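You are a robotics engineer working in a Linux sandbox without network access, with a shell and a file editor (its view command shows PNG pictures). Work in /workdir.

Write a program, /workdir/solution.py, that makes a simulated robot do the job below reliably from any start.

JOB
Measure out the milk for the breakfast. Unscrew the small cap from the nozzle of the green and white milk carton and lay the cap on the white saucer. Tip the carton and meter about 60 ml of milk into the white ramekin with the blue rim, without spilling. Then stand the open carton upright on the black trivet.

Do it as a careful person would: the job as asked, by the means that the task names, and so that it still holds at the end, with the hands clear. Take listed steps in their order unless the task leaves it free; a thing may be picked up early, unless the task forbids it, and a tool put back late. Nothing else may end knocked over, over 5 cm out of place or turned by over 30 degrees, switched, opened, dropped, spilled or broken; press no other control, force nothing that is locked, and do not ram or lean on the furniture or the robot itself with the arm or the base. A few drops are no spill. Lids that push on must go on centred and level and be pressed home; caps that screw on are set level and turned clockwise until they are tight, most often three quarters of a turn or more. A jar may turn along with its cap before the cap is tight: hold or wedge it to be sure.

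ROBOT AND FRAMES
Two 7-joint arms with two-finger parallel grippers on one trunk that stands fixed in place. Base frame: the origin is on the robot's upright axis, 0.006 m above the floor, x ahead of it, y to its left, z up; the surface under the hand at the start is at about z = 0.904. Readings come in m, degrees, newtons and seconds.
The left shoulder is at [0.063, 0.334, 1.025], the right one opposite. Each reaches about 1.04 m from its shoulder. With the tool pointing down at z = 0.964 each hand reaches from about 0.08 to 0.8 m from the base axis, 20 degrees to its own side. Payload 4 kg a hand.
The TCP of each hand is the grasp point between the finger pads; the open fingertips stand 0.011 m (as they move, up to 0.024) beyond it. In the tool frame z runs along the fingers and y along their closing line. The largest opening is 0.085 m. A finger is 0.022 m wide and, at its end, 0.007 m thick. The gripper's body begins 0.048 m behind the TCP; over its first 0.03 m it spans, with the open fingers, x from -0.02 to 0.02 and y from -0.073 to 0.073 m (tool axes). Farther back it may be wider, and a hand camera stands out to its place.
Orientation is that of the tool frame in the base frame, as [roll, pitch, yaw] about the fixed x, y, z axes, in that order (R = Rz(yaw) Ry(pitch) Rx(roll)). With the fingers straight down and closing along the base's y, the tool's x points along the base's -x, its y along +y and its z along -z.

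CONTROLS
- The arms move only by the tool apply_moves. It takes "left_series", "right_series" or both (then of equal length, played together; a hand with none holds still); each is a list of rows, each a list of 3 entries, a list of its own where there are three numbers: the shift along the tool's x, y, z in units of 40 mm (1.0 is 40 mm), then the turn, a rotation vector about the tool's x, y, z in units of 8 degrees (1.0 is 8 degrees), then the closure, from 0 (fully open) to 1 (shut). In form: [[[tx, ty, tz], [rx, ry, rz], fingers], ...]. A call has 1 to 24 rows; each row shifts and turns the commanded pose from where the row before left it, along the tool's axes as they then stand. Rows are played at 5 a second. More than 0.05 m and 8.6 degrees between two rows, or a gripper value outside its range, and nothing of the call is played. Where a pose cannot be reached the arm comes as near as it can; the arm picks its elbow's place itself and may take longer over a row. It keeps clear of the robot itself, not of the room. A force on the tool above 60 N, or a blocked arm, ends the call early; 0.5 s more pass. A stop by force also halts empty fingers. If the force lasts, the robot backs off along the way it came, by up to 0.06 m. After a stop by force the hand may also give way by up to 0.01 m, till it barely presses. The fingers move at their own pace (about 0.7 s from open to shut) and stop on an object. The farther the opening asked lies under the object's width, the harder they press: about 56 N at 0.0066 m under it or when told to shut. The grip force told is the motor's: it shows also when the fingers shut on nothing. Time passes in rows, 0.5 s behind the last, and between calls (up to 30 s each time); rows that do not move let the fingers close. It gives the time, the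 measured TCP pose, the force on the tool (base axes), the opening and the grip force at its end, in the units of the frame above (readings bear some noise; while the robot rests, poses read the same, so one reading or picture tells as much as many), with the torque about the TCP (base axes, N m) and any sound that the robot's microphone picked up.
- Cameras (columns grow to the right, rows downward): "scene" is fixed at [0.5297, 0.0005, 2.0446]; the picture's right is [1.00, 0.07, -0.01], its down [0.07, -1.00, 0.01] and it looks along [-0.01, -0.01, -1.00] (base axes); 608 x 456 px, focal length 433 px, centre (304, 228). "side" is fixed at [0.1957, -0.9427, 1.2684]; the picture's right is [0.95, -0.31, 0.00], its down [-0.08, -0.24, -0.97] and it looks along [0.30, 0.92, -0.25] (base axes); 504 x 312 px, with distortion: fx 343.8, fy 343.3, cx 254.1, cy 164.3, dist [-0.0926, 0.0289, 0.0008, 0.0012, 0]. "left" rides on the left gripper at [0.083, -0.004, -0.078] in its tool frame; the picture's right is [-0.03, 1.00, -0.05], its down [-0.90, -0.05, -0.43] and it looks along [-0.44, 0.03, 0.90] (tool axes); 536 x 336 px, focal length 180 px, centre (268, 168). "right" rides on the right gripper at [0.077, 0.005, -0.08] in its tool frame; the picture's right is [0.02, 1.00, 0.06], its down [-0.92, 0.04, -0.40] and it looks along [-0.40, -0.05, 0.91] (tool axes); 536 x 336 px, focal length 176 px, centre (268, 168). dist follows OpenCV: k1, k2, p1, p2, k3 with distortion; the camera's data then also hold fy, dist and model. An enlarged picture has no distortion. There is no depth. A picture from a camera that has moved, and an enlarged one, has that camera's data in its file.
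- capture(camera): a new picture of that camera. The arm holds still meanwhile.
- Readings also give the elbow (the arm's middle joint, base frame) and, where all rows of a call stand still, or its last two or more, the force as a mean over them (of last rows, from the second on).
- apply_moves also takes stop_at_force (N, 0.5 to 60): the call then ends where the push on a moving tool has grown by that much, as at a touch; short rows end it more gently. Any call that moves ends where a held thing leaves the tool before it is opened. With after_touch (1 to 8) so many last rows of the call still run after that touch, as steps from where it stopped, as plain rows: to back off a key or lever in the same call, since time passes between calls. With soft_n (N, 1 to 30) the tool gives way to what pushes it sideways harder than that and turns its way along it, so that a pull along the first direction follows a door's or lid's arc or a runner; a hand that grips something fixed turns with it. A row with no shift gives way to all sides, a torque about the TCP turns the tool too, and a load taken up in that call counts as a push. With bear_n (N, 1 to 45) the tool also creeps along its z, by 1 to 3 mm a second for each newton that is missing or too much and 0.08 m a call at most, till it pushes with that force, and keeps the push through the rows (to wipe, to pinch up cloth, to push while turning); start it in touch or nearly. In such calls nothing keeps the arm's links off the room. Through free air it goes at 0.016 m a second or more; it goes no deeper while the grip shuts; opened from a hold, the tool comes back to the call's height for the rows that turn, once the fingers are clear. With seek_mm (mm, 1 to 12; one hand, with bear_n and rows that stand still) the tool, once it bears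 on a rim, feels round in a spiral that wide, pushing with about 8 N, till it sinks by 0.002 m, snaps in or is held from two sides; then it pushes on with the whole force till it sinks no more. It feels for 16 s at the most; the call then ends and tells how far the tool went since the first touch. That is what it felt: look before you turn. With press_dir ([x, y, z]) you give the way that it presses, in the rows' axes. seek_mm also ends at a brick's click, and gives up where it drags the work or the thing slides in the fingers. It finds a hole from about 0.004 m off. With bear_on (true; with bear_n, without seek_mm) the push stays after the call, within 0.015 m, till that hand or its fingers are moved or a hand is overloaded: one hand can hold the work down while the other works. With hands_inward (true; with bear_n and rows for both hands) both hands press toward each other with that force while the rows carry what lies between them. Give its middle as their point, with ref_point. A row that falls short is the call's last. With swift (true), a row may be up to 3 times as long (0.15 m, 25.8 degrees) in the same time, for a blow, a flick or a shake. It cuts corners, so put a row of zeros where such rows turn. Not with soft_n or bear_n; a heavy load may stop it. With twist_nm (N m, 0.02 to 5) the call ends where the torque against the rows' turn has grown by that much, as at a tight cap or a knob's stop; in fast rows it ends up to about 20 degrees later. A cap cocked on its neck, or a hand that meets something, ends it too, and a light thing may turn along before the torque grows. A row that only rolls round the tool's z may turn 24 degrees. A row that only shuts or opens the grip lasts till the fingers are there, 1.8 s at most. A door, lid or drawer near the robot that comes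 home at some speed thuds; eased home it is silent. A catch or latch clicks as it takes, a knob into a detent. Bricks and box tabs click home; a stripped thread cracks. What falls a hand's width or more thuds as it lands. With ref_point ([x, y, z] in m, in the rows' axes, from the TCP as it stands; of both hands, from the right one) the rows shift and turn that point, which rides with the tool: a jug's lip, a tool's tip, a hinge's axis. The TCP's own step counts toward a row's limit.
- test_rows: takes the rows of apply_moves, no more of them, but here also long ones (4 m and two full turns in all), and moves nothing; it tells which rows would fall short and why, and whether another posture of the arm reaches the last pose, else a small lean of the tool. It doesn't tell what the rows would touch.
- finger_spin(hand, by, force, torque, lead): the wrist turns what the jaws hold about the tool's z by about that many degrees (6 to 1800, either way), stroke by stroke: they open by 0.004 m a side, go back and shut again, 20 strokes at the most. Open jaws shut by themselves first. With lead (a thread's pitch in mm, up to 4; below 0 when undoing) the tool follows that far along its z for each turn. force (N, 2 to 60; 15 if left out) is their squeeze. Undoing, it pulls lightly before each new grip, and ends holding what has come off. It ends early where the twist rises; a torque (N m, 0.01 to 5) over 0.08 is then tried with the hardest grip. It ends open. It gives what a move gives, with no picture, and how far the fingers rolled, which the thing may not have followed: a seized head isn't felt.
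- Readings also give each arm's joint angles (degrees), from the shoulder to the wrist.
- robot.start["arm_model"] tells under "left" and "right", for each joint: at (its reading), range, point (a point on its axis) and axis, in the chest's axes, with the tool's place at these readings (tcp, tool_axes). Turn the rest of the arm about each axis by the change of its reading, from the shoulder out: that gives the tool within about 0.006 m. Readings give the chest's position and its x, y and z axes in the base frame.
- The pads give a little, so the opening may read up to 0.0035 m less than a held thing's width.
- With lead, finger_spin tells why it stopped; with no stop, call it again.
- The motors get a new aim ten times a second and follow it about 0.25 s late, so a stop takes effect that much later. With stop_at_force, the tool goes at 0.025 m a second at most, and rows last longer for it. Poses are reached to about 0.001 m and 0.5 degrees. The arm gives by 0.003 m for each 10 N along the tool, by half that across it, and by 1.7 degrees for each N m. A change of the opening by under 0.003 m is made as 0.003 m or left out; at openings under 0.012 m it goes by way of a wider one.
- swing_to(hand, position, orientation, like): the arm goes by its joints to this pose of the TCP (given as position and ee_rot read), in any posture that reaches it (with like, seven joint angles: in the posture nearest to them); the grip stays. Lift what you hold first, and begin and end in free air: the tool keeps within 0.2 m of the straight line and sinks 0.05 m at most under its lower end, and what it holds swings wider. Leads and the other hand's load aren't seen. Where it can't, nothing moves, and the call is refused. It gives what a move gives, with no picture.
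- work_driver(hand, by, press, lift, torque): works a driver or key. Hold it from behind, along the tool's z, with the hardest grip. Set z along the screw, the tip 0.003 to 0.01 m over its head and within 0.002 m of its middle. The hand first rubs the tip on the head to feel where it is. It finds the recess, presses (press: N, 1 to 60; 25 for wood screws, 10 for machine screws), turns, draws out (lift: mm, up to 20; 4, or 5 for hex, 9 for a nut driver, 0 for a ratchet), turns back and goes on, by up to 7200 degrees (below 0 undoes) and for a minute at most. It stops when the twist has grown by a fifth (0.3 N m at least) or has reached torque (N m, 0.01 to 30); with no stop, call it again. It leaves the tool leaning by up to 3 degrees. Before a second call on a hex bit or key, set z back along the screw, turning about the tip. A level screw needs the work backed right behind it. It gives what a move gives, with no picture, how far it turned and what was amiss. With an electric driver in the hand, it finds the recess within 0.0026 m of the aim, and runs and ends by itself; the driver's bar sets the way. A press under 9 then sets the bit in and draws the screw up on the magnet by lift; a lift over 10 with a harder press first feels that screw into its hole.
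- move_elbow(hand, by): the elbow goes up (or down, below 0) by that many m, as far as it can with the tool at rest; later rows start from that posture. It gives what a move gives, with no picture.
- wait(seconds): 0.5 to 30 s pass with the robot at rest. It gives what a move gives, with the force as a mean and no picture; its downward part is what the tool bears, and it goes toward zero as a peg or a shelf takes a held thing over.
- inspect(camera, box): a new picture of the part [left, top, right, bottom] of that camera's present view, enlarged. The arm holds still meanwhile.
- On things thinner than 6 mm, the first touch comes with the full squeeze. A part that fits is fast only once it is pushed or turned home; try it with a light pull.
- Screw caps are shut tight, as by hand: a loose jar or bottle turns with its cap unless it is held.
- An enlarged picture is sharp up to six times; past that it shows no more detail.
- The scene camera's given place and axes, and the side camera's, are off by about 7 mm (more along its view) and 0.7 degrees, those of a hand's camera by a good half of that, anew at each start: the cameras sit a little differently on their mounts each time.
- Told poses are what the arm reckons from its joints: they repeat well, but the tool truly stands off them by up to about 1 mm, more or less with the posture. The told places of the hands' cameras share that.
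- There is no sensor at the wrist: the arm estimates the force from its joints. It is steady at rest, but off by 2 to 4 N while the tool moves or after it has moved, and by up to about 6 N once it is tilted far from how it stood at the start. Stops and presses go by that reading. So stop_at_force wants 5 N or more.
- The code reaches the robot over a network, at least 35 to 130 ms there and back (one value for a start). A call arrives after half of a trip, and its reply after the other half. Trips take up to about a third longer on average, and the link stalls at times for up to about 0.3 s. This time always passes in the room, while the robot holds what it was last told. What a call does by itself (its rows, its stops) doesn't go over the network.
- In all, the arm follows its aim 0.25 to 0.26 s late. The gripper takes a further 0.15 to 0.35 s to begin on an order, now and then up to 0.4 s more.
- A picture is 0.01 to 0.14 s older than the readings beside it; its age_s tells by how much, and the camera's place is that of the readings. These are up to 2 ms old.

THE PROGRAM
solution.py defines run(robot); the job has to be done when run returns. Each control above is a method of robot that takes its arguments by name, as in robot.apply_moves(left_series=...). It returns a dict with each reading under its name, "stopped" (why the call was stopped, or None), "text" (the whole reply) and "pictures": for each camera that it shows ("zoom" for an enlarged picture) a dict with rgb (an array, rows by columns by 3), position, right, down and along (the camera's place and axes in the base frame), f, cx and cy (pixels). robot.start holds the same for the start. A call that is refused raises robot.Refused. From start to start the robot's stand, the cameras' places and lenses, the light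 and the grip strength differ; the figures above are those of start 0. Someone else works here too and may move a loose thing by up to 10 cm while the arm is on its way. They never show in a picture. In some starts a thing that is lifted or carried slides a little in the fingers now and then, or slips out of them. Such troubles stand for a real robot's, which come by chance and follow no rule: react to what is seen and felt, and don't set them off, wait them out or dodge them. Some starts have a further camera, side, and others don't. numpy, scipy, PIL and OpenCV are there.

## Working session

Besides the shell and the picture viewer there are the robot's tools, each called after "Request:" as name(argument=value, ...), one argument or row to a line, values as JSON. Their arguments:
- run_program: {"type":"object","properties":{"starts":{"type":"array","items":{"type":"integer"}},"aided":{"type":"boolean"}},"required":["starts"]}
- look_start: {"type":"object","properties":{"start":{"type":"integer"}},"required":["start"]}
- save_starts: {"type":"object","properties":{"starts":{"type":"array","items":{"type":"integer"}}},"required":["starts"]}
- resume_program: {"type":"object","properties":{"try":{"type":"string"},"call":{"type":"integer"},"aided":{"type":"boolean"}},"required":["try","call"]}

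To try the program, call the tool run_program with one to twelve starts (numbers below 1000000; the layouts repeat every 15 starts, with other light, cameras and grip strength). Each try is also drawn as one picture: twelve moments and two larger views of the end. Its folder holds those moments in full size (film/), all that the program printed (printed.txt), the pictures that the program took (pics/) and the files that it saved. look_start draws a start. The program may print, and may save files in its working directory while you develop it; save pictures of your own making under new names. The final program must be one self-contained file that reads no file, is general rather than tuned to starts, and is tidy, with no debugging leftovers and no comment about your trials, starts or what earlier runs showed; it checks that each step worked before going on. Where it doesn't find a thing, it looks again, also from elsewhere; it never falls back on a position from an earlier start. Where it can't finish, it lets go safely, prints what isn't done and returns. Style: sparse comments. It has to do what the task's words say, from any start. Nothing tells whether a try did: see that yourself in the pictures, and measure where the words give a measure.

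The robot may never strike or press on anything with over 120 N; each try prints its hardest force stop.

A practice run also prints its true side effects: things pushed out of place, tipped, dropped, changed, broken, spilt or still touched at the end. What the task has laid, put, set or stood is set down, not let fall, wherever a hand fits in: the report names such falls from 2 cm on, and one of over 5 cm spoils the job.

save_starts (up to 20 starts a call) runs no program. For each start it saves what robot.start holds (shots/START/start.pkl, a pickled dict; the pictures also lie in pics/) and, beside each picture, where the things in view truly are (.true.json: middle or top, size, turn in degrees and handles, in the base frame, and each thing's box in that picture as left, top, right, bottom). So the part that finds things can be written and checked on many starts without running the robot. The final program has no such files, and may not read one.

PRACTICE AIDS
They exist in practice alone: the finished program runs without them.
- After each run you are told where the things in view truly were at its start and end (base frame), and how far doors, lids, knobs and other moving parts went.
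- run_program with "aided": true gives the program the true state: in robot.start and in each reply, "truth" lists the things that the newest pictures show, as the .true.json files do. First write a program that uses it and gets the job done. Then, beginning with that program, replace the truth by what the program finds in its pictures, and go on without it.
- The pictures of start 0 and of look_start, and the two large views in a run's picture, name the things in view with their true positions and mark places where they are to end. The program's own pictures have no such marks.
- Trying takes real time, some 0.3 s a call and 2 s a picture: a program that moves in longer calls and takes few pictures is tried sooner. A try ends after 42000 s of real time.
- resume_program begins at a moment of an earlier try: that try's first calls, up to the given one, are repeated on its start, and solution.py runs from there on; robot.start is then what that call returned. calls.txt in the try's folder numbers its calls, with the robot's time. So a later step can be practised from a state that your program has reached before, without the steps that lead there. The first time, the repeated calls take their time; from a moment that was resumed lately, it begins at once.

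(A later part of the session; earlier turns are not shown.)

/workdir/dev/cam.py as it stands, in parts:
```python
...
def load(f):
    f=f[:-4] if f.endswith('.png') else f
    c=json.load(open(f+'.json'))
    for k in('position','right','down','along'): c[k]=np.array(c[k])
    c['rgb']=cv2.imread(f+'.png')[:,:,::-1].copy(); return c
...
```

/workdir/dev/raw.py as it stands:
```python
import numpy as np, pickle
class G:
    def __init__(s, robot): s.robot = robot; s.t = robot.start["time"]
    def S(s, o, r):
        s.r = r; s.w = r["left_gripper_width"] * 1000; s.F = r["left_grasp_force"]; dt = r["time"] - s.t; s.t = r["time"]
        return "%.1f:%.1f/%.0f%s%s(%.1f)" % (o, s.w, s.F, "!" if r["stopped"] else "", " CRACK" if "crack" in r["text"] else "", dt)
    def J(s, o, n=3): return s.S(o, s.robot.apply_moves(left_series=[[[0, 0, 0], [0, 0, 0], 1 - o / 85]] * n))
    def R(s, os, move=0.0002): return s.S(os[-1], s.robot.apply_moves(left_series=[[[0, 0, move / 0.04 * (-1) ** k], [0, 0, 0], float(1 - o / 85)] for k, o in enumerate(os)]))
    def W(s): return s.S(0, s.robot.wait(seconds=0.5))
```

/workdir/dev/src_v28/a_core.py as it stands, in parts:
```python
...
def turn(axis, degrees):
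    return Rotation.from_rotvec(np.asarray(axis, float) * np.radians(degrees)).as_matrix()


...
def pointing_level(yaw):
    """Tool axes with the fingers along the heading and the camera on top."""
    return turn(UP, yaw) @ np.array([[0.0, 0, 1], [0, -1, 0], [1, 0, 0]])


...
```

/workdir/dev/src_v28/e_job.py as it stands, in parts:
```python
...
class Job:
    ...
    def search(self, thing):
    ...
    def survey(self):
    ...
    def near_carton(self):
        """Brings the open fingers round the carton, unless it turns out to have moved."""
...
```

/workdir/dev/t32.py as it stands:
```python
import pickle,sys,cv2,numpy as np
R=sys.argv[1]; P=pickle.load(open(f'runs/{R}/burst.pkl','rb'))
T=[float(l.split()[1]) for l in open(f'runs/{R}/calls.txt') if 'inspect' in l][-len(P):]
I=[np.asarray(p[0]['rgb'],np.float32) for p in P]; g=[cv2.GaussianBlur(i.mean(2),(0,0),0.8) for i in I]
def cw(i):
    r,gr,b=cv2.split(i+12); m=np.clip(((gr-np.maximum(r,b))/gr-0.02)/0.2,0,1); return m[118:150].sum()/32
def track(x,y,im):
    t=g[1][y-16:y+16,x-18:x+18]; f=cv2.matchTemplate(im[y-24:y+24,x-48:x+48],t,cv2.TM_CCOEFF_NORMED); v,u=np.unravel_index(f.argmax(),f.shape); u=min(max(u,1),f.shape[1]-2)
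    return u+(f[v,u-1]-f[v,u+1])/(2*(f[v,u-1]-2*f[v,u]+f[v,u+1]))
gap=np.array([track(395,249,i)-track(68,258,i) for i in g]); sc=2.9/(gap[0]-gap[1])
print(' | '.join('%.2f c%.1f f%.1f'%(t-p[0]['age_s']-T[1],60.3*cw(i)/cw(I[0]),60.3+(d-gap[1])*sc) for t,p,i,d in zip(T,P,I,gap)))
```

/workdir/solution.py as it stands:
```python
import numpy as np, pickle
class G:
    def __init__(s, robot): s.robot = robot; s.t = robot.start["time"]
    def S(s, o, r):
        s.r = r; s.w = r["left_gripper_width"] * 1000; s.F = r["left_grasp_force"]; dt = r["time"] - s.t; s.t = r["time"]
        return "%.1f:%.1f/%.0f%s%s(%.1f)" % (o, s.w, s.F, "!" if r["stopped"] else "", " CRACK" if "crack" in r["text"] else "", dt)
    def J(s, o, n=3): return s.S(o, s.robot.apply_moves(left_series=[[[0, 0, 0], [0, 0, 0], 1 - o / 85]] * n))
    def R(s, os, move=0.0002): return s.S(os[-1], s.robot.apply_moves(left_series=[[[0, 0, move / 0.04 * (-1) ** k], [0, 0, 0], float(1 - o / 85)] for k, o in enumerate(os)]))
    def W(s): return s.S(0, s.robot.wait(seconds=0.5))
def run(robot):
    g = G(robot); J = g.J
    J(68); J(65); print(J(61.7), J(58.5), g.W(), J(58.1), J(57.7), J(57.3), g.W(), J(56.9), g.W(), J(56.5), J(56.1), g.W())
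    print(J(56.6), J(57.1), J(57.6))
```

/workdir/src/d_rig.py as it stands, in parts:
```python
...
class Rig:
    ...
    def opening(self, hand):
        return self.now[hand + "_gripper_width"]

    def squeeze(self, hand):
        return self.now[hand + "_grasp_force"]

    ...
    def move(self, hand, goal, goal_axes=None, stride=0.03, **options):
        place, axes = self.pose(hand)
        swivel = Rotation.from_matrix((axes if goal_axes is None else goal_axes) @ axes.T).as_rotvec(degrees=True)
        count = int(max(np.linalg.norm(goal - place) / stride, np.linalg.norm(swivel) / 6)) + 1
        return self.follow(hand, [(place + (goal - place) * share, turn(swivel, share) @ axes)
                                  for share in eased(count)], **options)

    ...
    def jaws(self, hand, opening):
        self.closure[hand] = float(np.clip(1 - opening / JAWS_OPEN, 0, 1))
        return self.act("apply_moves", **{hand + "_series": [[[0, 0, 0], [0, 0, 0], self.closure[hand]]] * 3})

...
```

```bash
cd /workdir && python3 - <<'E'
import numpy as np
for s in (21,36,35,17,30,4):
    a=np.load('/workdir/runs/019_start%d/res.npy'%s); print(s,end=': ')
    for k in range(0,36,4): print('[%.2f]'%(a[k,4]*1e3),' '.join('%.1f/%.0f%s'%(r[17]*1e3,r[18],'!' if r[15] or r[19] else '') for r in a[k:k+4]),end=' ')
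    print()
E
cat dev/raw.py - > solution.py <<'E'
def run(robot):
    g = G(robot); J = g.J; rng = np.random.default_rng(); out = []
    for k in range(24):
        a = (59.6, 59.4, 59.2, 59.0)[k // 6]
        J(a + 6.6); J(a + 3.2); s = [J(a)]
        for i in range(1, 8):
            F = g.F; s.append(J(a - 0.8 * i))
            if g.F < F + 1.5 or g.F > 16: break
        print(*[x.split("(")[0] if i else x for i, x in enumerate(s)])
E
```

```text
21: [60.00] 60.3/1 60.3/1 60.7/0 60.7/1 [59.75] 59.9/2 60.3/2 60.3/2 60.3/0 [59.50] 59.9/4 60.3/2 60.3/1 59.9/4 [59.25] 59.9/2 59.6/4 59.9/4 59.6/5 [59.00] 59.9/3 59.6/7 59.9/3 59.6/6 [58.75] 59.6/7 59.6/8 59.6/9 58.8/13 [58.50] 59.6/6 59.2/8 58.1/0! 58.5/0 [58.25] 58.1/0 58.1/0 58.1/0 58.1/0 [58.00] 58.1/0 58.1/0 58.1/0 58.1/0 
36: [60.00] 60.4/1 60.4/0 60.4/1 60.4/0 [59.75] 60.0/2 60.0/1 60.4/2 60.4/0 [59.50] 60.0/4 60.0/2 60.4/2 60.0/4 [59.25] 60.0/2 59.5/4 60.0/3 60.0/3 [59.00] 59.5/4 58.8/12 60.0/3 59.5/6 [58.75] 59.5/6 58.8/12 59.5/7 58.3/13 [58.50] 59.2/6 59.2/7 58.8/13 59.5/7 [58.25] 59.2/7 59.2/7 59.2/8 59.2/8 [58.00] 58.8/12 59.2/10 59.2/9 58.8/0! 
35: [60.00] 60.4/0 60.4/0 60.4/0 60.4/0 [59.75] 60.4/0 60.4/0 60.4/0 60.4/0 [59.50] 60.0/4 60.4/2 60.4/0 60.0/5 [59.25] 60.0/2 60.0/5 60.0/2 60.0/6 [59.00] 60.0/8 59.7/7 60.0/4 60.0/5 [58.75] 59.7/7 59.7/8 59.7/8 59.7/8 [58.50] 59.7/9 59.7/8 59.7/8 59.7/9 [58.25] 59.7/10! 59.7/12 58.8/1! 58.8/1 [58.00] 58.8/0 58.5/5 58.5/2 58.8/1 
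17: [60.00] 60.5/1 60.5/1 60.9/1 60.9/0 [59.75] 59.8/3 60.5/1 60.5/0 60.5/1 [59.50] 59.8/4 60.5/2 59.8/4 60.5/2 [59.25] 59.8/5 59.8/2 59.8/4 59.8/3 [59.00] 59.8/4 59.5/6 59.8/3 59.8/5 [58.75] 59.5/7 59.5/6 59.5/7 59.5/7 [58.50] 59.5/7 59.5/7 59.5/6 59.5/7 [58.25] 59.2/5! 59.2/7 59.2/9 59.2/6 [58.00] 59.2/6 58.8/7 58.8/7 59.2/8 
30: [60.00] 60.5/0 60.5/1 60.8/1 60.8/0 [59.75] 60.5/1 60.5/1 60.5/2 60.5/0 [59.50] 60.5/2 60.5/3 60.5/2 60.5/2 [59.25] 60.0/3 60.5/3 60.0/2 60.5/3 [59.00] 60.5/2 60.5/2 60.5/3 60.5/2 [58.75] 60.0/2 60.0/3 60.5/3 60.0/2 [58.50] 60.0/3 60.5/3 60.0/3 60.5/3 [58.25] 60.0/5 60.0/5 60.0/5 60.0/5 [58.00] 60.0/5 60.0/5 60.0/5 60.0/5 
4: [60.00] 60.4/1 60.4/0 60.4/0 60.4/0 [59.75] 60.0/2 60.4/0 60.4/0 60.4/1 [59.50] 60.0/1 60.4/0 60.0/2 60.4/0 [59.25] 60.0/1 60.0/2 60.0/3 60.4/0 [59.00] 60.0/2! 60.0/2! 60.0/2 60.0/2 [58.75] 60.0/3! 60.0/3! 60.0/2! 60.0/3 [58.50] 59.6/5 59.6/5 60.0/3! 59.6/4 [58.25] 59.6/6 59.6/6 59.6/6 59.6/5 [58.00] 59.6/6 59.6/6 59.6/6 59.6/6 
```

Request:
resume_program(
  try="029_start110",
  call=41,
)

```text
start 110: the program ran to its end; ended at 191 s after 97 calls; force stops 0; side effects: milk broken; the hand isn't clear of milk; picture: runs/032_start110/film.png
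truly, at the start (base frame, m): shelf stable milk carton middle [0.569, -0.214, 1.002], turned -1.0 degrees; blue-rimmed ramekin middle [0.667, 0.188, 0.94], turned 29.0 degrees; trivet middle [0.753, -0.11, 0.917], turned -12.0 degrees; sifter lid middle [0.373, 0.218, 0.958], turned 35.0 degrees; lid middle [0.569, -0.214, 1.094], turned -1.0 degrees; cinnamon shaker middle [0.373, 0.218, 0.932], turned 35.0 degrees; spoon middle [0.41, -0.206, 0.917], turned 44.0 degrees; breakfast bowl middle [0.412, -0.036, 0.942], turned -1.0 degrees; eggshell middle [0.468, 0.258, 0.921], turned 18.0 degrees; half-cup measure middle [0.536, 0.157, 0.925], turned -145.0 degrees; quarter-cup measure middle [0.537, 0.034, 0.92], turned 143.0 degrees; glass measuring jug middle [0.379, 0.362, 0.956], turned 44.0 degrees; small plastic cup middle [0.607, 0.078, 0.927], turned -13.0 degrees; eggshell middle [0.545, 0.309, 0.931], turned -3.0 degrees; saucer middle [0.493, -0.407, 0.918], turned -3.0 degrees
truly, at the end (base frame, m): shelf stable milk carton middle [0.569, -0.214, 1.002], turned -1.0 degrees; blue-rimmed ramekin middle [0.667, 0.188, 0.94], turned 29.0 degrees; trivet middle [0.753, -0.11, 0.917], turned -12.0 degrees; lid middle [0.569, -0.214, 1.094], turned -1.0 degrees; spoon middle [0.41, -0.206, 0.917], turned 44.0 degrees; saucer middle [0.493, -0.407, 0.918], turned -3.0 degrees; breakfast bowl middle [0.412, -0.036, 0.942], turned -1.0 degrees; quarter-cup measure middle [0.537, 0.034, 0.92], turned 143.0 degrees; cane syrup bottle flip lid middle [0.583, -0.594, 1.072], turned to -0.0 degrees (shut 0.0, open 150.0); small plastic cup middle [0.607, 0.078, 0.927], turned -13.0 degrees; cane syrup bottle middle [0.582, -0.594, 0.988], turned 130.0 degrees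; bag of trail mix middle [0.872, -0.338, 1.003], turned 84.0 degrees; half-cup measure middle [0.536, 0.157, 0.925], turned -145.0 degrees; apple middle [0.704, -0.593, 0.94], turned -22.0 degrees
truly, parts that move: cane syrup bottle flip lid turns from 0 (shut) to 150 (open) degrees: -0 at the start, -0 to -0 on the way, -0 at the end
59.6:60.4/1(1.2) 58.8:60.4/0
59.6:59.5/3(1.2) 58.8:59.5/3
59.6:60.0/2(1.1) 58.8:60.0/2
59.6:60.0/1(1.2) 58.8:59.5/4! 58.0:58.3/0! CRACK
59.6:59.5/0(1.1) 58.8:59.5/0
59.6:59.5/0(1.2) 58.8:59.5/0
59.4:59.5/0(1.1) 58.6:59.5/0
59.4:59.5/0(1.2) 58.6:59.5/0
59.4:59.5/0(1.1) 58.6:59.5/0
59.4:59.5/0(1.2) 58.6:59.5/0
59.4:59.5/0(1.2) 58.6:59.5/0
59.4:59.5/1(1.1) 58.6:59.5/0
59.2:59.5/0(1.2) 58.4:59.5/0
59.2:59.5/0(1.1) 58.4:59.5/0
59.2:59.5/0(1.1) 58.4:59.5/0
59.2:59.5/0(1.2) 58.4:59.5/0
59.2:59.5/0(1.1) 58.4:59.5/0
59.2:59.5/0(1.2) 58.4:59.5/0
59.0:59.5/0(1.2) 58.2:59.5/0
59.0:58.8/0(1.1) 58.2:58.8/0
59.0:58.8/0(1.2) 58.2:58.8/0
59.0:58.8/0(1.2) 58.2:58.8/0
59.0:58.8/0(1.1) 58.2:58.8/0
59.0:58.8/0(1.1) 58.2:58.8/0
```

```bash
cd /workdir && cat dev/mk.sh; cat > dev/x_crush4.py <<'E'


def run(robot):
    import pickle
    warnings.simplefilter("ignore")
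    job = Job(robot); rig = job.rig; rig.jaws("left", 0); Fmax = rig.squeeze("left"); rig.jaws("left", 0.085)
    job.survey(); job.near_carton(); out = []; rng = np.random.default_rng(); c = 60.0
    def J(o):
        t = rig.now["time"]; s = rig.jaws("left", o / 1000)
        return (o, rig.opening("left") * 1000, rig.squeeze("left"), bool(s), "crack" in rig.now["text"], rig.now["time"] - t)
    for k in range(90):
        t = _D["truth"][_N["carton"]]; x, y, z, a = rng.uniform(0.016, 0.021), rng.uniform(-.001, .001), job.grip[2], rng.uniform(-0.7, 0.7)
        flange = np.r_[t["centre"][:2], t["foot_top_z"][0] + 0.1773]
        rig.move("left", flange - turn(UP, t["yaw"] + a) @ (x, y, z), pointing_level(t["yaw"] + a), stride=0.02)
        b1, s = rng.uniform(0.7, 1.6), rng.choice([0.8, 1.2, 1.6])
        J(c - b1 + 3.2); seq = [J(c - b1)]
        while not seq[-1][3] and seq[-1][2] < 17 and len(seq) < 9 and (len(seq) < 2 or seq[-1][2] > seq[-2][2] + 1):
            seq.append(J(seq[-1][0] - (s if len(seq) == 1 else 0.9)))
        seq.append(J(seq[-1][0]))
        out.append(dict(c=c, b1=b1, s=s, seq=seq, y=y, a=a))
        J(c + 10)
        if any(q[3] for q in seq) or seq[-1][2] < 10:
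            for _ in range(16):
                J(c + 2.8); r = J(c - 0.5); J(c + 7)
                if r[2] > 1.2: c += -0.5 + r[2] / 5; break
                c -= 0.5
        if c < 46: break
    pickle.dump((Fmax, out), open("res.pkl", "wb"))
E
dev/mk.sh dev/x_crush4.py; cat > dev/t33.py <<'E'
import pickle,glob,sys
for f in sorted(glob.glob('/workdir/runs/%03d_*/res.pkl'%int(sys.argv[1]))):
    Fmax,out=pickle.load(open(f,'rb')); bad=[o for o in out if any(q[3] or q[4] for q in o['seq']) or o['seq'][-1][2]<14]
    print(f.split('/')[3],'Fmax',Fmax,len(out),'bad',len(bad),'c',round(out[-1]['c'],1))
    for k,o in enumerate(out):
        if k<int(sys.argv[2]) or any(o is b for b in bad[:int(sys.argv[3])]): print('  ',k,'c%.1f'%o['c'],' '.join('%.1f:%.1f/%.0f%s%s%s'%(o['c']-q[0],q[1]-q[0],q[2],'!'*q[3],'C'*q[4],'~'*int(q[5]>1.45)) for q in o['seq']))
E
```

```text
#!/bin/bash
# dev/mk.sh extra.py : dev build with an extra file before the logging
cd /workdir; cat src/[a-y]_*.py "$@" src/z_*.py > solution.py; python3 -m py_compile solution.py
```

Request:
run_program(
  starts=[21,36,101,110,35,20],
  aided=true,
)

```text
start 21: the program ran to its end; ended at 375 s after 259 calls; force stops 0; side effects: milk broken; the hand isn't clear of milk; picture: runs/033_start21/film.png
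truly, at the start (base frame, m): shelf stable milk carton middle [0.536, -0.166, 1.002], turned 5.0 degrees; blue-rimmed ramekin middle [0.586, 0.25, 0.94], turned 42.0 degrees; trivet middle [0.716, -0.057, 0.917], turned 23.0 degrees; lid middle [0.536, -0.166, 1.094], turned 5.0 degrees; sifter lid middle [0.33, 0.226, 0.958], turned -18.0 degrees; breakfast bowl middle [0.36, -0.006, 0.942], turned 5.0 degrees; spoon middle [0.388, -0.136, 0.917], turned 23.0 degrees; cinnamon shaker middle [0.33, 0.226, 0.932], turned -18.0 degrees; quarter-cup measure middle [0.477, 0.077, 0.92], turned 149.0 degrees; half-cup measure middle [0.462, 0.199, 0.925], turned -139.0 degrees; small plastic cup middle [0.542, 0.149, 0.927], turned -37.0 degrees; eggshell middle [0.37, 0.308, 0.922], turned -38.0 degrees; saucer middle [0.481, -0.327, 0.918], turned 10.0 degrees; glass measuring jug middle [0.284, 0.401, 0.956], turned -16.0 degrees; eggshell middle [0.503, 0.354, 0.93], turned 3.0 degrees; dish soap pump middle [0.658, -0.414, 1.067], slid to -0.0 (shut 0.0, open 0.013)
truly, at the end (base frame, m): shelf stable milk carton middle [0.538, -0.167, 1.002], turned 5.0 degrees; blue-rimmed ramekin middle [0.586, 0.25, 0.94], turned 42.0 degrees; trivet middle [0.716, -0.057, 0.917], turned 23.0 degrees; lid middle [0.538, -0.167, 1.094], turned 5.0 degrees; spoon middle [0.388, -0.136, 0.917], turned 23.0 degrees; saucer middle [0.481, -0.327, 0.918], turned 10.0 degrees; breakfast bowl middle [0.36, -0.006, 0.942], turned 5.0 degrees; quarter-cup measure middle [0.477, 0.077, 0.92], turned 149.0 degrees; dish soap pump middle [0.658, -0.414, 1.067], slid to -0.0 (shut 0.0, open 0.013); dish soap middle [0.651, -0.421, 0.977], turned -135.0 degrees; small plastic cup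 middle [0.542, 0.149, 0.927], turned -37.0 degrees; cane syrup bottle flip lid middle [0.887, -0.242, 1.071], turned to -0.0 degrees (shut 0.0, open 150.0); cane syrup bottle middle [0.887, -0.242, 0.988], turned -179.0 degrees; half-cup measure middle [0.462, 0.199, 0.925], turned -139.0 degrees; sifter lid middle [0.33, 0.226, 0.958], turned -18.0 degrees; cinnamon shaker middle [0.33, 0.226, 0.932], turned -18.0 degrees
truly, parts that move: dish soap pump slides from 0 (shut) to 13 (open) mm: -0 at the start, -0 to -0 on the way, -0 at the end; cane syrup bottle flip lid turns from 0 (shut) to 150 (open) degrees: -0 at the start, -0 to -0 on the way, -0 at the end
real 425 s, 28 pictures

start 36: the program ran to its end; ended at 284 s after 202 calls; force stops 0; side effects: milk broken; the hand isn't clear of milk; picture: runs/033_start36/film.png
truly, at the start (base frame, m): shelf stable milk carton middle [0.535, -0.166, 1.002], turned 5.0 degrees; blue-rimmed ramekin middle [0.586, 0.25, 0.94], turned 42.0 degrees; trivet middle [0.716, -0.057, 0.917], turned 23.0 degrees; lid middle [0.535, -0.166, 1.094], turned 5.0 degrees; sifter lid middle [0.33, 0.226, 0.958], turned -18.0 degrees; cinnamon shaker middle [0.33, 0.226, 0.932], turned -18.0 degrees; breakfast bowl middle [0.36, -0.007, 0.942], turned 5.0 degrees; half-cup measure middle [0.462, 0.199, 0.925], turned -139.0 degrees; quarter-cup measure middle [0.477, 0.076, 0.92], turned 149.0 degrees; small plastic cup middle [0.542, 0.149, 0.927], turned -37.0 degrees; eggshell middle [0.37, 0.308, 0.922], turned -38.0 degrees; spoon middle [0.388, -0.136, 0.917], turned 23.0 degrees; glass measuring jug middle [0.284, 0.401, 0.956], turned -16.0 degrees; saucer middle [0.481, -0.327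, 0.918], turned 10.0 degrees; eggshell middle [0.503, 0.353, 0.93], turned 3.0 degrees; dish soap pump middle [0.658, -0.414, 1.067], slid to -0.0 (shut 0.0, open 0.013)
truly, at the end (base frame, m): shelf stable milk carton middle [0.539, -0.168, 1.002], turned 5.0 degrees; blue-rimmed ramekin middle [0.586, 0.25, 0.94], turned 42.0 degrees; trivet middle [0.716, -0.057, 0.917], turned 23.0 degrees; lid middle [0.539, -0.168, 1.094], turned 5.0 degrees; spoon middle [0.388, -0.136, 0.917], turned 23.0 degrees; saucer middle [0.481, -0.327, 0.918], turned 10.0 degrees; breakfast bowl middle [0.36, -0.007, 0.942], turned 5.0 degrees; quarter-cup measure middle [0.477, 0.076, 0.92], turned 149.0 degrees; dish soap pump middle [0.658, -0.414, 1.067], slid to -0.0 (shut 0.0, open 0.013); dish soap middle [0.651, -0.421, 0.977], turned -135.0 degrees; small plastic cup middle [0.542, 0.149, 0.927], turned -37.0 degrees; cane syrup bottle flip lid middle [0.887, -0.242, 1.071], turned to -0.0 degrees (shut 0.0, open 150.0); cane syrup bottle middle [0.887, -0.243, 0.988], turned -179.0 degrees; half-cup measure middle [0.462, 0.199, 0.925], turned -139.0 degrees; sifter lid middle [0.33, 0.226, 0.958], turned -18.0 degrees
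truly, parts that move: dish soap pump slides from 0 (shut) to 13 (open) mm: -0 at the start, -0 to -0 on the way, -0 at the end; cane syrup bottle flip lid turns from 0 (shut) to 150 (open) degrees: -0 at the start, -0 to -0 on the way, -0 at the end
real 307 s, 27 pictures

start 101: the program ran to its end; ended at 334 s after 236 calls; force stops 0; side effects: the hand isn't clear of milk; picture: runs/033_start101/film.png
truly, at the start (base frame, m): shelf stable milk carton middle [0.548, -0.192, 1.004], turned 1.0 degrees; blue-rimmed ramekin middle [0.637, 0.192, 0.941], turned 34.0 degrees; trivet middle [0.464, -0.368, 0.919], turned -13.0 degrees; lid middle [0.548, -0.192, 1.096], turned 1.0 degrees; breakfast bowl middle [0.383, -0.022, 0.943], turned 1.0 degrees; quarter-cup measure middle [0.504, 0.054, 0.921], turned 146.0 degrees; sifter lid middle [0.332, 0.151, 0.959], turned -25.0 degrees; small plastic cup middle [0.564, 0.106, 0.928], turned -20.0 degrees; half-cup measure middle [0.497, 0.177, 0.926], turned -142.0 degrees; cinnamon shaker middle [0.332, 0.151, 0.933], turned -25.0 degrees; spoon middle [0.428, -0.168, 0.918], turned 43.0 degrees; glass measuring jug middle [0.367, 0.303, 0.957], turned -21.0 degrees; eggshell middle [0.526, 0.287, 0.923], turned 23.0 degrees; eggshell middle [0.498, 0.329, 0.931], turned 0.0 degrees; saucer middle [0.736, -0.084, 0.92], turned 16.0 degrees
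truly, at the end (base frame, m): shelf stable milk carton middle [0.56, -0.198, 1.004], turned -9.0 degrees; blue-rimmed ramekin middle [0.637, 0.192, 0.941], turned 34.0 degrees; trivet middle [0.464, -0.368, 0.919], turned -13.0 degrees; lid middle [0.56, -0.198, 1.096], turned -9.0 degrees; spoon middle [0.428, -0.168, 0.918], turned 43.0 degrees; saucer middle [0.736, -0.084, 0.92], turned 16.0 degrees; breakfast bowl middle [0.383, -0.022, 0.943], turned 1.0 degrees; quarter-cup measure middle [0.504, 0.054, 0.921], turned 146.0 degrees; small plastic cup middle [0.564, 0.106, 0.928], turned -20.0 degrees; half-cup measure middle [0.497, 0.177, 0.926], turned -142.0 degrees; sifter lid middle [0.332, 0.151, 0.959], turned -25.0 degrees; cinnamon shaker middle [0.332, 0.151, 0.933], turned -25.0 degrees
real 376 s, 28 pictures

start 110: the program ran to its end; ended at 341 s after 245 calls; force stops 0; side effects: milk broken; the hand isn't clear of milk; picture: runs/033_start110/film.png
truly, at the start (base frame, m): shelf stable milk carton middle [0.569, -0.214, 1.002], turned -1.0 degrees; blue-rimmed ramekin middle [0.667, 0.188, 0.94], turned 29.0 degrees; trivet middle [0.753, -0.11, 0.917], turned -12.0 degrees; sifter lid middle [0.373, 0.218, 0.958], turned 35.0 degrees; lid middle [0.569, -0.214, 1.094], turned -1.0 degrees; cinnamon shaker middle [0.373, 0.218, 0.932], turned 35.0 degrees; spoon middle [0.41, -0.206, 0.917], turned 44.0 degrees; breakfast bowl middle [0.412, -0.036, 0.942], turned -1.0 degrees; eggshell middle [0.468, 0.258, 0.921], turned 18.0 degrees; half-cup measure middle [0.536, 0.157, 0.925], turned -145.0 degrees; quarter-cup measure middle [0.537, 0.034, 0.92], turned 143.0 degrees; glass measuring jug middle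 [0.379, 0.362, 0.956], turned 44.0 degrees; small plastic cup middle [0.607, 0.078, 0.927], turned -13.0 degrees; eggshell middle [0.545, 0.309, 0.931], turned -3.0 degrees; saucer middle [0.493, -0.407, 0.918], turned -3.0 degrees
truly, at the end (base frame, m): shelf stable milk carton middle [0.573, -0.213, 1.002], turned 0.0 degrees; blue-rimmed ramekin middle [0.667, 0.188, 0.94], turned 29.0 degrees; trivet middle [0.753, -0.11, 0.917], turned -12.0 degrees; lid middle [0.573, -0.213, 1.094], turned 0.0 degrees; spoon middle [0.41, -0.206, 0.917], turned 44.0 degrees; saucer middle [0.493, -0.407, 0.918], turned -3.0 degrees; breakfast bowl middle [0.412, -0.036, 0.942], turned -1.0 degrees; quarter-cup measure middle [0.537, 0.034, 0.92], turned 143.0 degrees; cane syrup bottle flip lid middle [0.583, -0.594, 1.072], turned to -0.0 degrees (shut 0.0, open 150.0); small plastic cup middle [0.607, 0.078, 0.927], turned -13.0 degrees; cane syrup bottle middle [0.582, -0.594, 0.988], turned 130.0 degrees; bag of trail mix middle [0.872, -0.338, 1.003], turned 84.0 degrees; half-cup measure middle [0.536, 0.157, 0.925], turned -145.0 degrees; apple middle [0.704, -0.593, 0.94], turned -22.0 degrees
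truly, parts that move: cane syrup bottle flip lid turns from 0 (shut) to 150 (open) degrees: -0 at the start, -0 to -0 on the way, -0 at the end; dish soap pump slides from 0 (shut) to 13 (open) mm: -0 at the start, -0 to -0 on the way, -0 at the end
real 375 s, 33 pictures

start 35: the program ran to its end; ended at 1209 s after 831 calls; force stops 0; side effects: the hand isn't clear of milk; picture: runs/033_start35/film.png
truly, at the start (base frame, m): shelf stable milk carton middle [0.569, -0.214, 1.002], turned -1.0 degrees; blue-rimmed ramekin middle [0.667, 0.188, 0.94], turned 29.0 degrees; trivet middle [0.753, -0.11, 0.917], turned -12.0 degrees; lid middle [0.569, -0.214, 1.094], turned -1.0 degrees; breakfast bowl middle [0.412, -0.036, 0.942], turned -1.0 degrees; sifter lid middle [0.373, 0.218, 0.958], turned 35.0 degrees; spoon middle [0.41, -0.205, 0.917], turned 44.0 degrees; cinnamon shaker middle [0.373, 0.218, 0.932], turned 35.0 degrees; quarter-cup measure middle [0.537, 0.034, 0.92], turned 143.0 degrees; half-cup measure middle [0.536, 0.157, 0.925], turned -145.0 degrees; eggshell middle [0.468, 0.258, 0.921], turned 18.0 degrees; small plastic cup middle [0.607, 0.078, 0.927], turned -13.0 degrees; saucer middle [0.493, -0.407, 0.918], turned -3.0 degrees; glass measuring jug middle [0.379, 0.362, 0.956], turned 44.0 degrees; eggshell middle [0.545, 0.309, 0.931], turned -3.0 degrees
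truly, at the end (base frame, m): shelf stable milk carton middle [0.561, -0.128, 1.002], turned 41.0 degrees; blue-rimmed ramekin middle [0.667, 0.188, 0.94], turned 29.0 degrees; trivet middle [0.753, -0.11, 0.917], turned -12.0 degrees; lid middle [0.561, -0.128, 1.094], turned 41.0 degrees; spoon middle [0.41, -0.205, 0.917], turned 44.0 degrees; quarter-cup measure middle [0.537, 0.034, 0.92], turned 143.0 degrees; breakfast bowl middle [0.412, -0.036, 0.942], turned -1.0 degrees; small plastic cup middle [0.607, 0.078, 0.927], turned -13.0 degrees; cane syrup bottle flip lid middle [0.583, -0.594, 1.072], turned to -0.0 degrees (shut 0.0, open 150.0); saucer middle [0.493, -0.407, 0.918], turned -3.0 degrees; cane syrup bottle middle [0.582, -0.594, 0.988], turned 130.0 degrees; half-cup measure middle [0.536, 0.157, 0.925], turned -145.0 degrees; bag of trail mix middle [0.872, -0.338, 1.003], turned 84.0 degrees; sifter lid middle [0.373, 0.218, 0.958], turned 35.0 degrees; cinnamon shaker middle [0.373, 0.218, 0.932], turned 35.0 degrees; eggshell middle [0.468, 0.258, 0.921], turned 18.0 degrees
truly, parts that move: cane syrup bottle flip lid turns from 0 (shut) to 150 (open) degrees: -0 at the start, -0 to -0 on the way, -0 at the end; dish soap pump slides from 0 (shut) to 13 (open) mm: -0 at the start, -0 to -0 on the way, -0 at the end
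real 1638 s, 33 pictures

start 20: the program ran to its end; ended at 580 s after 433 calls; force stops 0; side effects: milk broken; the hand isn't clear of milk; picture: runs/033_start20/film.png
truly, at the start (base frame, m): shelf stable milk carton middle [0.569, -0.214, 1.002], turned -1.0 degrees; blue-rimmed ramekin middle [0.667, 0.188, 0.94], turned 29.0 degrees; trivet middle [0.753, -0.11, 0.917], turned -12.0 degrees; lid middle [0.569, -0.214, 1.094], turned -1.0 degrees; breakfast bowl middle [0.412, -0.036, 0.942], turned -1.0 degrees; sifter lid middle [0.373, 0.218, 0.958], turned 35.0 degrees; cinnamon shaker middle [0.373, 0.218, 0.932], turned 35.0 degrees; quarter-cup measure middle [0.537, 0.034, 0.92], turned 143.0 degrees; spoon middle [0.41, -0.205, 0.917], turned 44.0 degrees; half-cup measure middle [0.536, 0.157, 0.925], turned -145.0 degrees; eggshell middle [0.468, 0.258, 0.921], turned 18.0 degrees; small plastic cup middle [0.607, 0.078, 0.927], turned -13.0 degrees; glass measuring jug middle [0.379, 0.362, 0.956], turned 44.0 degrees; eggshell middle [0.545, 0.309, 0.931], turned -3.0 degrees; saucer middle [0.493, -0.407, 0.918], turned -3.0 degrees
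truly, at the end (base frame, m): shelf stable milk carton middle [0.583, -0.202, 1.002], turned 6.0 degrees; blue-rimmed ramekin middle [0.667, 0.188, 0.94], turned 29.0 degrees; trivet middle [0.753, -0.11, 0.917], turned -12.0 degrees; lid middle [0.583, -0.202, 1.094], turned 6.0 degrees; spoon middle [0.41, -0.205, 0.917], turned 44.0 degrees; saucer middle [0.493, -0.407, 0.918], turned -3.0 degrees; quarter-cup measure middle [0.537, 0.034, 0.92], turned 143.0 degrees; breakfast bowl middle [0.412, -0.036, 0.942], turned -1.0 degrees; cane syrup bottle flip lid middle [0.583, -0.594, 1.072], turned to -0.0 degrees (shut 0.0, open 150.0); small plastic cup middle [0.607, 0.078, 0.927], turned -13.0 degrees; cane syrup bottle middle [0.582, -0.594, 0.988], turned 130.0 degrees; bag of trail mix middle [0.872, -0.338, 1.003], turned 84.0 degrees; half-cup measure middle [0.536, 0.157, 0.925], turned -145.0 degrees; apple middle [0.704, -0.592, 0.94], turned -22.0 degrees
truly, parts that move: dish soap pump slides from 0 (shut) to 13 (open) mm: -0 at the start, -0 to -0 on the way, -0 at the end; cane syrup bottle flip lid turns from 0 (shut) to 150 (open) degrees: -0 at the start, -0 to -0 on the way, -0 at the end
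real 687 s, 33 pictures
```

```bash
cd /workdir && python3 dev/t33.py 33 4 9
```

```text
033_start101 Fmax 53.6 11 bad 7 c 46.2
   0 c60.0 1.2:1.2/1!~ 1.2:1.2/0
   1 c59.2 1.0:0.6/0 2.2:1.8/0 2.2:1.8/0
   2 c57.2 1.4:0.6/2 3.0:1.1/12~ 3.9:2.0/12 3.9:2.0/12
   3 c57.2 1.3:0.5/2 2.5:0.9/2! 2.5:0.0/0
   8 c51.9 0.8:0.9/4 1.6:-2.4/0~ 1.6:-0.7/0!
   9 c49.7 0.9:0.7/5 2.1:-0.1/0!~ 2.1:-0.1/0
   10 c46.2 1.3:5.0/2!~ 1.3:-0.1/0
033_start110 Fmax 73.9 15 bad 11 c 47.5
   0 c60.0 1.4:-0.3/14 2.6:0.9/14 2.6:0.9/14
   1 c60.0 0.9:0.9/4 2.5:0.8/14~ 3.4:1.7/14 3.4:1.7/14
   2 c60.0 1.3:0.1/12 2.1:0.9/12 2.1:0.9/12
   3 c60.0 1.1:0.3/6 1.9:3.8/3! 1.9:0.7/10
   8 c59.9 1.1:-0.0/13 2.7:1.6/13 2.7:1.6/14
   9 c59.9 0.8:0.4/3 2.0:0.4/14~ 2.9:1.3/14 2.9:1.3/14
   10 c59.9 1.1:-5.6/37C 1.1:-0.5/0!
   11 c54.7 1.5:0.4/14 2.3:1.2/14 2.3:1.2/14
   12 c54.7 1.0:0.7/6 2.2:-0.1/1!~ 2.2:-0.1/0
033_start20 Fmax 43.2 38 bad 18 c 46.1
   0 c60.0 1.3:0.1/0!~ 1.3:0.1/0
   1 c56.6 0.8:0.7/2 2.4:1.4/13~ 3.3:1.9/21 3.3:1.9/21
   2 c56.6 1.1:1.0/4 1.9:0.9/11~ 2.8:1.4/19 2.8:1.4/20
   3 c56.6 1.5:1.0/7 2.7:1.3/18~ 2.7:1.3/18
   8 c56.6 1.0:0.9/4 2.2:1.2/11!~ 2.2:1.2/11
   9 c56.5 1.4:1.0/7 2.2:9.7/2!C~ 2.2:0.5/1
   12 c54.8 0.7:0.7/1 1.9:0.7/13~ 2.8:1.6/13 2.8:1.6/13
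   15 c54.8 1.0:0.7/3 1.8:-0.2/0!~ 1.8:-0.2/0
   18 c52.6 1.1:1.0/2 2.3:2.2/10!~ 2.3:1.4/9!~
   19 c52.3 1.4:-0.5/48 1.4:0.8/5!
   21 c51.9 1.2:1.0/3 2.0:9.7/0!~ 2.0:0.1/2
   23 c49.8 1.6:-0.6/59 1.6:9.2/1!
033_start21 Fmax 75.1 16 bad 8 c 46.9
   0 c60.0 0.7:0.3/3 2.3:-0.4/0!C~ 2.3:0.0/0
   1 c54.8 0.7:0.8/0 1.9:0.5/13~ 2.8:1.4/13 2.8:1.4/13
   2 c54.8 1.6:0.8/6 3.2:1.3/17 3.2:1.3/18
   3 c54.8 1.2:0.4/4 2.8:1.3/12~ 3.7:1.8/21 3.7:1.8/22
   6 c54.8 1.0:0.6/3~ 1.8:1.4/4 1.8:1.4/3
   7 c54.7 1.4:0.7/5 2.2:1.5/7!~ 2.2:5.2/2!
   11 c54.5 0.7:0.6/4~ 1.9:0.3/0!~ 1.9:0.3/0
   12 c49.8 0.8:0.6/5 2.0:-1.2/0!~ 2.0:-0.1/0
   14 c47.0 1.0:0.2/4 1.8:1.0/14!~ 1.8:9.6/1!
   15 c46.9 1.4:-1.4/63 1.4:-0.3/0!
033_start35 Fmax 65.1 90 bad 31 c 56.7
   0 c60.0 1.2:-0.8/53 1.2:9.2/0!
   1 c58.9 1.1:0.7/5~ 2.3:4.9/2!~ 2.3:1.0/8
   2 c58.1 1.4:1.4/7 2.6:1.7/17~ 2.6:1.7/17
   3 c58.1 1.1:0.7/6 2.7:1.8/19~ 2.7:1.8/19
   5 c58.1 0.8:0.7/2 2.0:1.5/8!~ 2.0:1.5/10!
   6 c58.3 1.2:0.9/2 2.0:5.2/2!~ 2.0:1.3/8
   8 c58.0 1.4:-1.0/69 1.4:0.5/1!
   15 c57.4 0.7:0.4/2 1.5:4.1/2!~ 1.5:0.5/7
   18 c57.0 1.1:1.0/5 1.9:8.9/22!~ 1.9:8.9/79
   19 c71.5 0.8:-0.3/0 2.0:0.9/0 2.0:0.9/0
   20 c69.3 0.8:0.7/0 2.0:1.9/0 2.0:1.9/0
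033_start36 Fmax 66.5 8 bad 8 c 46.4
   0 c60.0 1.3:0.1/11 2.9:1.7/11 2.9:1.7/11
   1 c60.0 1.2:0.7/6 2.4:0.4/0!C~ 2.4:0.7/0
   2 c54.3 0.7:0.4/4 1.5:1.2/4 1.5:1.2/4
   3 c54.3 1.1:0.9/4 2.3:10.0/0!~ 2.3:1.3/11
   4 c54.1 1.4:0.1/0!~ 1.4:0.1/0!
   5 c49.8 1.3:0.7/6 2.1:3.9/2!~ 2.1:0.7/0
   6 c46.4 0.7:0.4/1 2.3:0.9/14~ 3.2:1.8/14 3.2:1.8/13
   7 c46.4 1.4:1.0/2 3.0:0.5/37~ 3.0:1.0/2!~
```

```bash
cd /workdir && cat dev/raw.py - > solution.py <<'E'
def run(robot):
    g = G(robot); J = g.J; P = []
    def B(n):
        for _ in range(n): P.append((robot.inspect(camera="left", box=[140, 110, 400, 336])["pictures"]["zoom"],))
    def M(o, dz): return g.S(o, robot.apply_moves(left_series=[[[0, 0, dz / 40], [0, 0, 0], 1 - o / 85]]))
    J(69.6), J(66.4), J(63.2); B(1); J(60); B(1)
    for a in (56.7, 55.0):
        print(J(66), M(66, -4), M(a, 4)); B(18); print(g.W()); B(1)
    pickle.dump(P, open("burst.pkl", "wb"))
E
```

```text
(no output)
```

Request:
resume_program(
  try="029_start110",
  call=41,
)

```text
start 110: the program ran to its end; ended at 85 s after 52 calls; force stops 0; side effects: milk broken; the hand isn't clear of milk; picture: runs/034_start110/film.png
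truly, at the start (base frame, m): shelf stable milk carton middle [0.569, -0.214, 1.002], turned -1.0 degrees; blue-rimmed ramekin middle [0.667, 0.188, 0.94], turned 29.0 degrees; trivet middle [0.753, -0.11, 0.917], turned -12.0 degrees; sifter lid middle [0.373, 0.218, 0.958], turned 35.0 degrees; lid middle [0.569, -0.214, 1.094], turned -1.0 degrees; cinnamon shaker middle [0.373, 0.218, 0.932], turned 35.0 degrees; spoon middle [0.41, -0.206, 0.917], turned 44.0 degrees; breakfast bowl middle [0.412, -0.036, 0.942], turned -1.0 degrees; eggshell middle [0.468, 0.258, 0.921], turned 18.0 degrees; half-cup measure middle [0.536, 0.157, 0.925], turned -145.0 degrees; quarter-cup measure middle [0.537, 0.034, 0.92], turned 143.0 degrees; glass measuring jug middle [0.379, 0.362, 0.956], turned 44.0 degrees; small plastic cup middle [0.607, 0.078, 0.927], turned -13.0 degrees; eggshell middle [0.545, 0.309, 0.931], turned -3.0 degrees; saucer middle [0.493, -0.407, 0.918], turned -3.0 degrees
truly, at the end (base frame, m): shelf stable milk carton middle [0.57, -0.215, 1.002], turned -2.0 degrees; blue-rimmed ramekin middle [0.667, 0.188, 0.94], turned 29.0 degrees; trivet middle [0.753, -0.11, 0.917], turned -12.0 degrees; lid middle [0.57, -0.215, 1.094], turned -2.0 degrees; spoon middle [0.41, -0.206, 0.917], turned 44.0 degrees; saucer middle [0.493, -0.407, 0.918], turned -3.0 degrees; breakfast bowl middle [0.412, -0.036, 0.942], turned -1.0 degrees; quarter-cup measure middle [0.537, 0.034, 0.92], turned 143.0 degrees; cane syrup bottle flip lid middle [0.583, -0.594, 1.072], turned to -0.0 degrees (shut 0.0, open 150.0); small plastic cup middle [0.607, 0.078, 0.927], turned -13.0 degrees; cane syrup bottle middle [0.582, -0.594, 0.988], turned 130.0 degrees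; bag of trail mix middle [0.872, -0.338, 1.003], turned 84.0 degrees; half-cup measure middle [0.536, 0.157, 0.925], turned -145.0 degrees; apple middle [0.704, -0.593, 0.94], turned -22.0 degrees
truly, parts that move: cane syrup bottle flip lid turns from 0 (shut) to 150 (open) degrees: -0 at the start, -0 to -0 on the way, -0 at the end
66.0:66.5/0(1.6) 66.0:66.5/0(0.7) 56.7:53.2/48 CRACK(1.3)
0.0:56.9/0(2.3)
66.0:66.8/0(1.7) 66.0:66.5/0(0.7) 55.0:55.6/0(1.3)
0.0:55.6/0(2.2)
```

```bash
cd /workdir && python3 dev/t32.py 034_start110; grep -v inspect runs/034_start110/calls.txt | tail -9 | tr '\n' ';'
```

```text
-1.31 c60.3 f63.2 | -0.08 c60.0 f60.3 | 3.70 c47.9 f54.3 | 3.71 c47.8 f53.8 | 3.80 c47.8 f53.8 | 3.90 c47.8 f53.8 | 3.91 c47.8 f53.8 | 3.99 c48.3 f53.9 | 4.11 c48.6 f54.0 | 4.11 c47.4 f57.4 | 4.21 c46.0 f65.5 | 4.22 c46.1 f65.5 | 4.29 c46.4 f65.5 | 4.41 c47.6 f57.4 | 4.52 c48.0 f57.4 | 4.49 c48.2 f57.4 | 4.62 c48.4 f57.4 | 4.72 c48.6 f57.4 | 4.71 c48.8 f57.4 | 4.82 c48.9 f57.4 | 5.90 c49.5 f57.4 | 9.49 c48.5 f55.8 | 9.59 c48.6 f55.8 | 9.72 c48.7 f55.8 | 9.82 c48.7 f55.7 | 9.81 c48.8 f55.8 | 9.90 c48.7 f55.8 | 9.89 c48.8 f55.7 | 10.00 c48.8 f55.8 | 10.10 c48.8 f55.7 | 10.10 c48.8 f55.7 | 10.20 c48.7 f55.8 | 10.29 c48.8 f55.7 | 10.39 c48.7 f55.7 | 10.40 c48.8 f55.8 | 10.49 c48.8 f55.7 | 10.50 c48.8 f55.7 | 10.61 c48.6 f55.8 | 10.70 c48.6 f55.7 | 11.80 c48.6 f55.8
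46 73.2 s apply_moves;48 74.8 s apply_moves;49 75.5 s apply_moves;50 76.8 s apply_moves;69 79.1 s wait;71 80.8 s apply_moves;72 81.5 s apply_moves;73 82.8 s apply_moves;92 85.0 s wait;
```

```bash
cd /workdir && python3 - <<'E'
import re,glob
for f in sorted(glob.glob('runs/02[12]_*/log.txt')):
    L=[l for l in open(f) if l.startswith(('#','bite'))]; out=[]
    def P(l): return float(re.search(r' t([\d.]+) ',l)[1]),*map(float,re.search(r' w (\S+) (\S+)',l).groups())
    for i,l in enumerate(L):
        if l.startswith('bite'):
            (t0,w0,F0),(t1,w1,F1),(t2,w2,F2)=map(P,L[i-3:i])
            out.append('b%s(%.1f)%.1f/%.0f>%.1f/%.0f'%(l.split()[1],t1-t0,w1*1e3,F1,w2*1e3,F2))
    print(f.split('/')[1],*out[:7])
E
cut -c1-80 runs/024_start21/printed.txt; wc -l runs/024_start36/printed.txt
```

```text
021_start17 b3.3(1.2)60.5/1>58.8/22 b3.3(1.2)60.5/0>58.8/20 b3.3(1.2)60.5/1>58.8/19 b3.3(1.2)60.5/1>58.8/20 b3.3(1.2)60.5/1>58.8/24 b3.3(1.2)60.9/0>58.8/20 b3.3(1.2)60.9/0>58.8/15
021_start20 b3.3(1.2)60.5/1>58.4/24 b3.3(1.1)60.5/1>58.8/20 b3.3(1.2)60.5/1>58.4/22 b3.3(1.2)60.5/1>58.8/18 b3.3(1.2)60.5/1>58.4/23 b3.3(1.1)60.5/0>58.8/19 b3.3(1.1)60.5/1>58.4/23
62.3:62.5/0(1.2s) 56.0:58.1/23(1.5s) 56.0:58.1/23(1.2s)
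62.3:62.9/0(1.6s) 56.0:56.2/21!(2.2s) 56.0:57.3/9(1.2s)
60.3:60.3/0(1.2s) 54.0:56.2/24(1.6s) 54.0:56.2/23(1.2s)
60.3:60.7/0(1.6s) 54.0:56.2/21(1.8s) 54.0:56.2/21(1.2s)
60.3:60.7/0(1.6s) 54.0:55.9/26(1.6s) 54.0:55.9/25(1.2s)
60.3:60.7/0(1.3s) 54.0:55.9/26(1.6s) 54.0:55.9/25(1.2s)
60.3:60.7/0(1.4s) 54.0:55.1/5! CRACK(2.3s) 54.0:55.1/5(1.1s)
real 128 s, 28 pictures
25 runs/024_start36/printed.txtTraceback (most recent call last):
  File "<stdin>", line 7, in <module>
  File "<stdin>", line 4, in P
TypeError: 'NoneType' object is not subscriptable
```

```bash
cd /workdir && python3 - <<'E'
import re,glob
for f in sorted(glob.glob('runs/02[12]_*/log.txt')):
    L=[l for l in open(f) if l.startswith(('#','bite'))]; out=[]
    def P(l): return float(re.search(r' t([\d.]+) ',l)[1]),*map(float,re.search(r' w (\S+) (\S+)',l).groups())
    for i,l in enumerate(L):
        if l.startswith('bite') and all(x[0]=='#' for x in L[i-3:i]):
            (t0,w0,F0),(t1,w1,F1),(t2,w2,F2)=map(P,L[i-3:i])
            if '021' in f:
                if L[i+1][0]!='#': continue
                (t0,w0,F0),(t1,w1,F1),(t2,w2,F2)=map(P,(L[i-2],L[i-1],L[i+1]))
            out.append('b%s(%.1f)%.1f/%.0f>%.1f/%.0f'%(l.split()[1],t1-t0,w1*1e3,F1,w2*1e3,F2))
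    print(f.split('/')[1],*out[:5])
E
```

```text
021_start17 b3.3(1.8)58.8/22>58.8/22 b3.3(1.1)58.8/20>58.8/20 b3.3(1.2)58.8/19>58.8/19 b3.3(1.6)58.8/20>58.8/21 b3.3(1.2)58.8/24>58.8/23
021_start20 b3.3(1.5)58.4/24>58.4/24 b3.3(2.1)58.8/20>58.8/19 b3.3(1.6)58.4/22>58.4/22 b3.3(2.0)58.8/18>58.8/19 b3.3(1.5)58.4/23>58.4/24
021_start21 b3.3(1.9)58.5/11>60.3/0 b3.3(1.2)58.1/10>60.7/0 b3.3(1.2)58.1/10>60.7/0 b3.3(1.2)58.1/12>60.7/0 b3.3(1.2)51.4/42>57.3/0
021_start30 b3.3(1.1)59.5/8>60.5/0 b3.3(1.6)60.0/9>60.8/0 b3.3(1.4)59.5/9>60.8/0 b3.3(1.6)59.5/9>60.8/0 b3.3(1.4)59.5/9>60.8/0
021_start34 b3.3(1.6)59.2/10>60.4/1 b3.3(1.2)59.2/12>60.4/0 b3.3(1.2)59.6/10>60.8/0 b3.3(1.6)59.2/11>60.4/0 b3.3(1.4)59.6/12>60.4/0
021_start35 b3.3(1.6)58.8/24>58.8/25 b3.3(1.3)58.8/24>58.8/24 b3.3(1.2)59.2/31>59.2/24 b3.3(2.1)59.2/19>59.2/19 b3.3(1.6)58.8/24>58.8/24
021_start36 b3.3(2.2)58.0/6>60.0/0 b3.3(1.1)57.1/5>60.0/0 b3.3(1.2)57.6/1>60.4/0 b3.3(1.1)57.1/4>60.4/0 b3.3(1.1)57.6/1>60.4/0
021_start38 b3.3(1.6)59.2/9>59.2/9 b3.3(1.6)59.2/9>59.2/10 b3.3(1.7)59.2/9>59.2/10 b3.3(1.2)59.2/8>59.2/9 b3.3(1.5)59.2/9>59.2/9
021_start4 b3.3(1.6)59.2/10>60.4/1 b3.3(1.3)59.2/10>60.4/1 b3.3(1.2)59.2/11>60.4/1 b3.3(1.7)59.2/10>60.4/1 b3.3(1.7)59.2/10>60.4/0
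021_start6 b3.3(1.6)58.5/18>58.5/18 b3.3(1.2)58.8/14>58.8/14 b3.3(1.2)58.8/12>58.8/12 b3.3(2.2)58.8/13>60.8/0 b3.3(1.6)58.5/18>58.5/18
022_start17 b4.3(1.6)58.4/28>58.4/26 b4.3(1.6)58.4/28>58.4/28 b4.3(1.6)58.4/27>58.4/27 b4.3(1.6)58.4/29>58.4/28 b4.3(1.6)58.4/28>58.4/28
022_start21 b4.3(1.5)57.7/15>57.3/15 b5.5(1.6)57.0/26>57.0/26 b5.5(2.1)57.0/26>57.0/25 b5.5(2.0)56.2/21>56.2/21 b6.0(1.6)55.9/25>55.9/25
022_start35 b4.3(1.7)58.8/33>58.8/33 b4.3(1.7)58.5/30>58.5/30 b4.3(1.7)58.5/32>58.5/32 b4.3(1.6)58.5/33>58.5/34 b4.3(1.7)58.8/32>58.5/32
022_start36 b4.3(2.5)55.9/0>55.9/0 b12.4(1.5)49.6/19>49.6/20
022_start51 b4.3(1.6)58.8/20>58.8/20 b4.3(1.6)58.8/20>58.8/20 b4.3(2.5)58.8/16>58.8/17 b4.3(1.6)58.8/15>58.8/16 b4.3(1.5)58.8/16>58.8/16
022_start6 b4.3(2.1)58.5/20>58.5/20 b4.3(1.6)58.5/22>58.5/22 b4.3(1.6)58.5/22>58.5/23 b4.3(1.6)58.5/23>58.5/22 b4.3(2.1)58.5/23>58.5/22
022_start66 b4.3(1.8)58.1/26>58.1/26 b4.3(2.2)58.4/24>58.4/25 b4.3(2.1)58.4/25>58.4/24 b4.3(2.1)58.4/26>58.4/24 b4.3(2.2)58.4/25>58.4/25
```

```bash
cd /workdir && cat dev/raw.py - > solution.py <<'E'
def run(robot):
    g = G(robot); J = g.J; P = []
    def B(n):
        for _ in range(n): P.append((robot.inspect(camera="left", box=[140, 110, 400, 336])["pictures"]["zoom"],))
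    J(69.6), J(66.4), J(63.2); B(1); J(59.7); B(1); c = 59.7
    for k in range(4):
        print(J(c - 3, 1)); B(20); print(g.W()); B(1)
        J(66)
        for _ in range(20):
            J(c + 3.2); s = J(c)
            if g.F > 0.8: break
            c -= 0.4
        print(s)
    pickle.dump(P, open("burst.pkl", "wb"))
E
```

```text
(no output)
```

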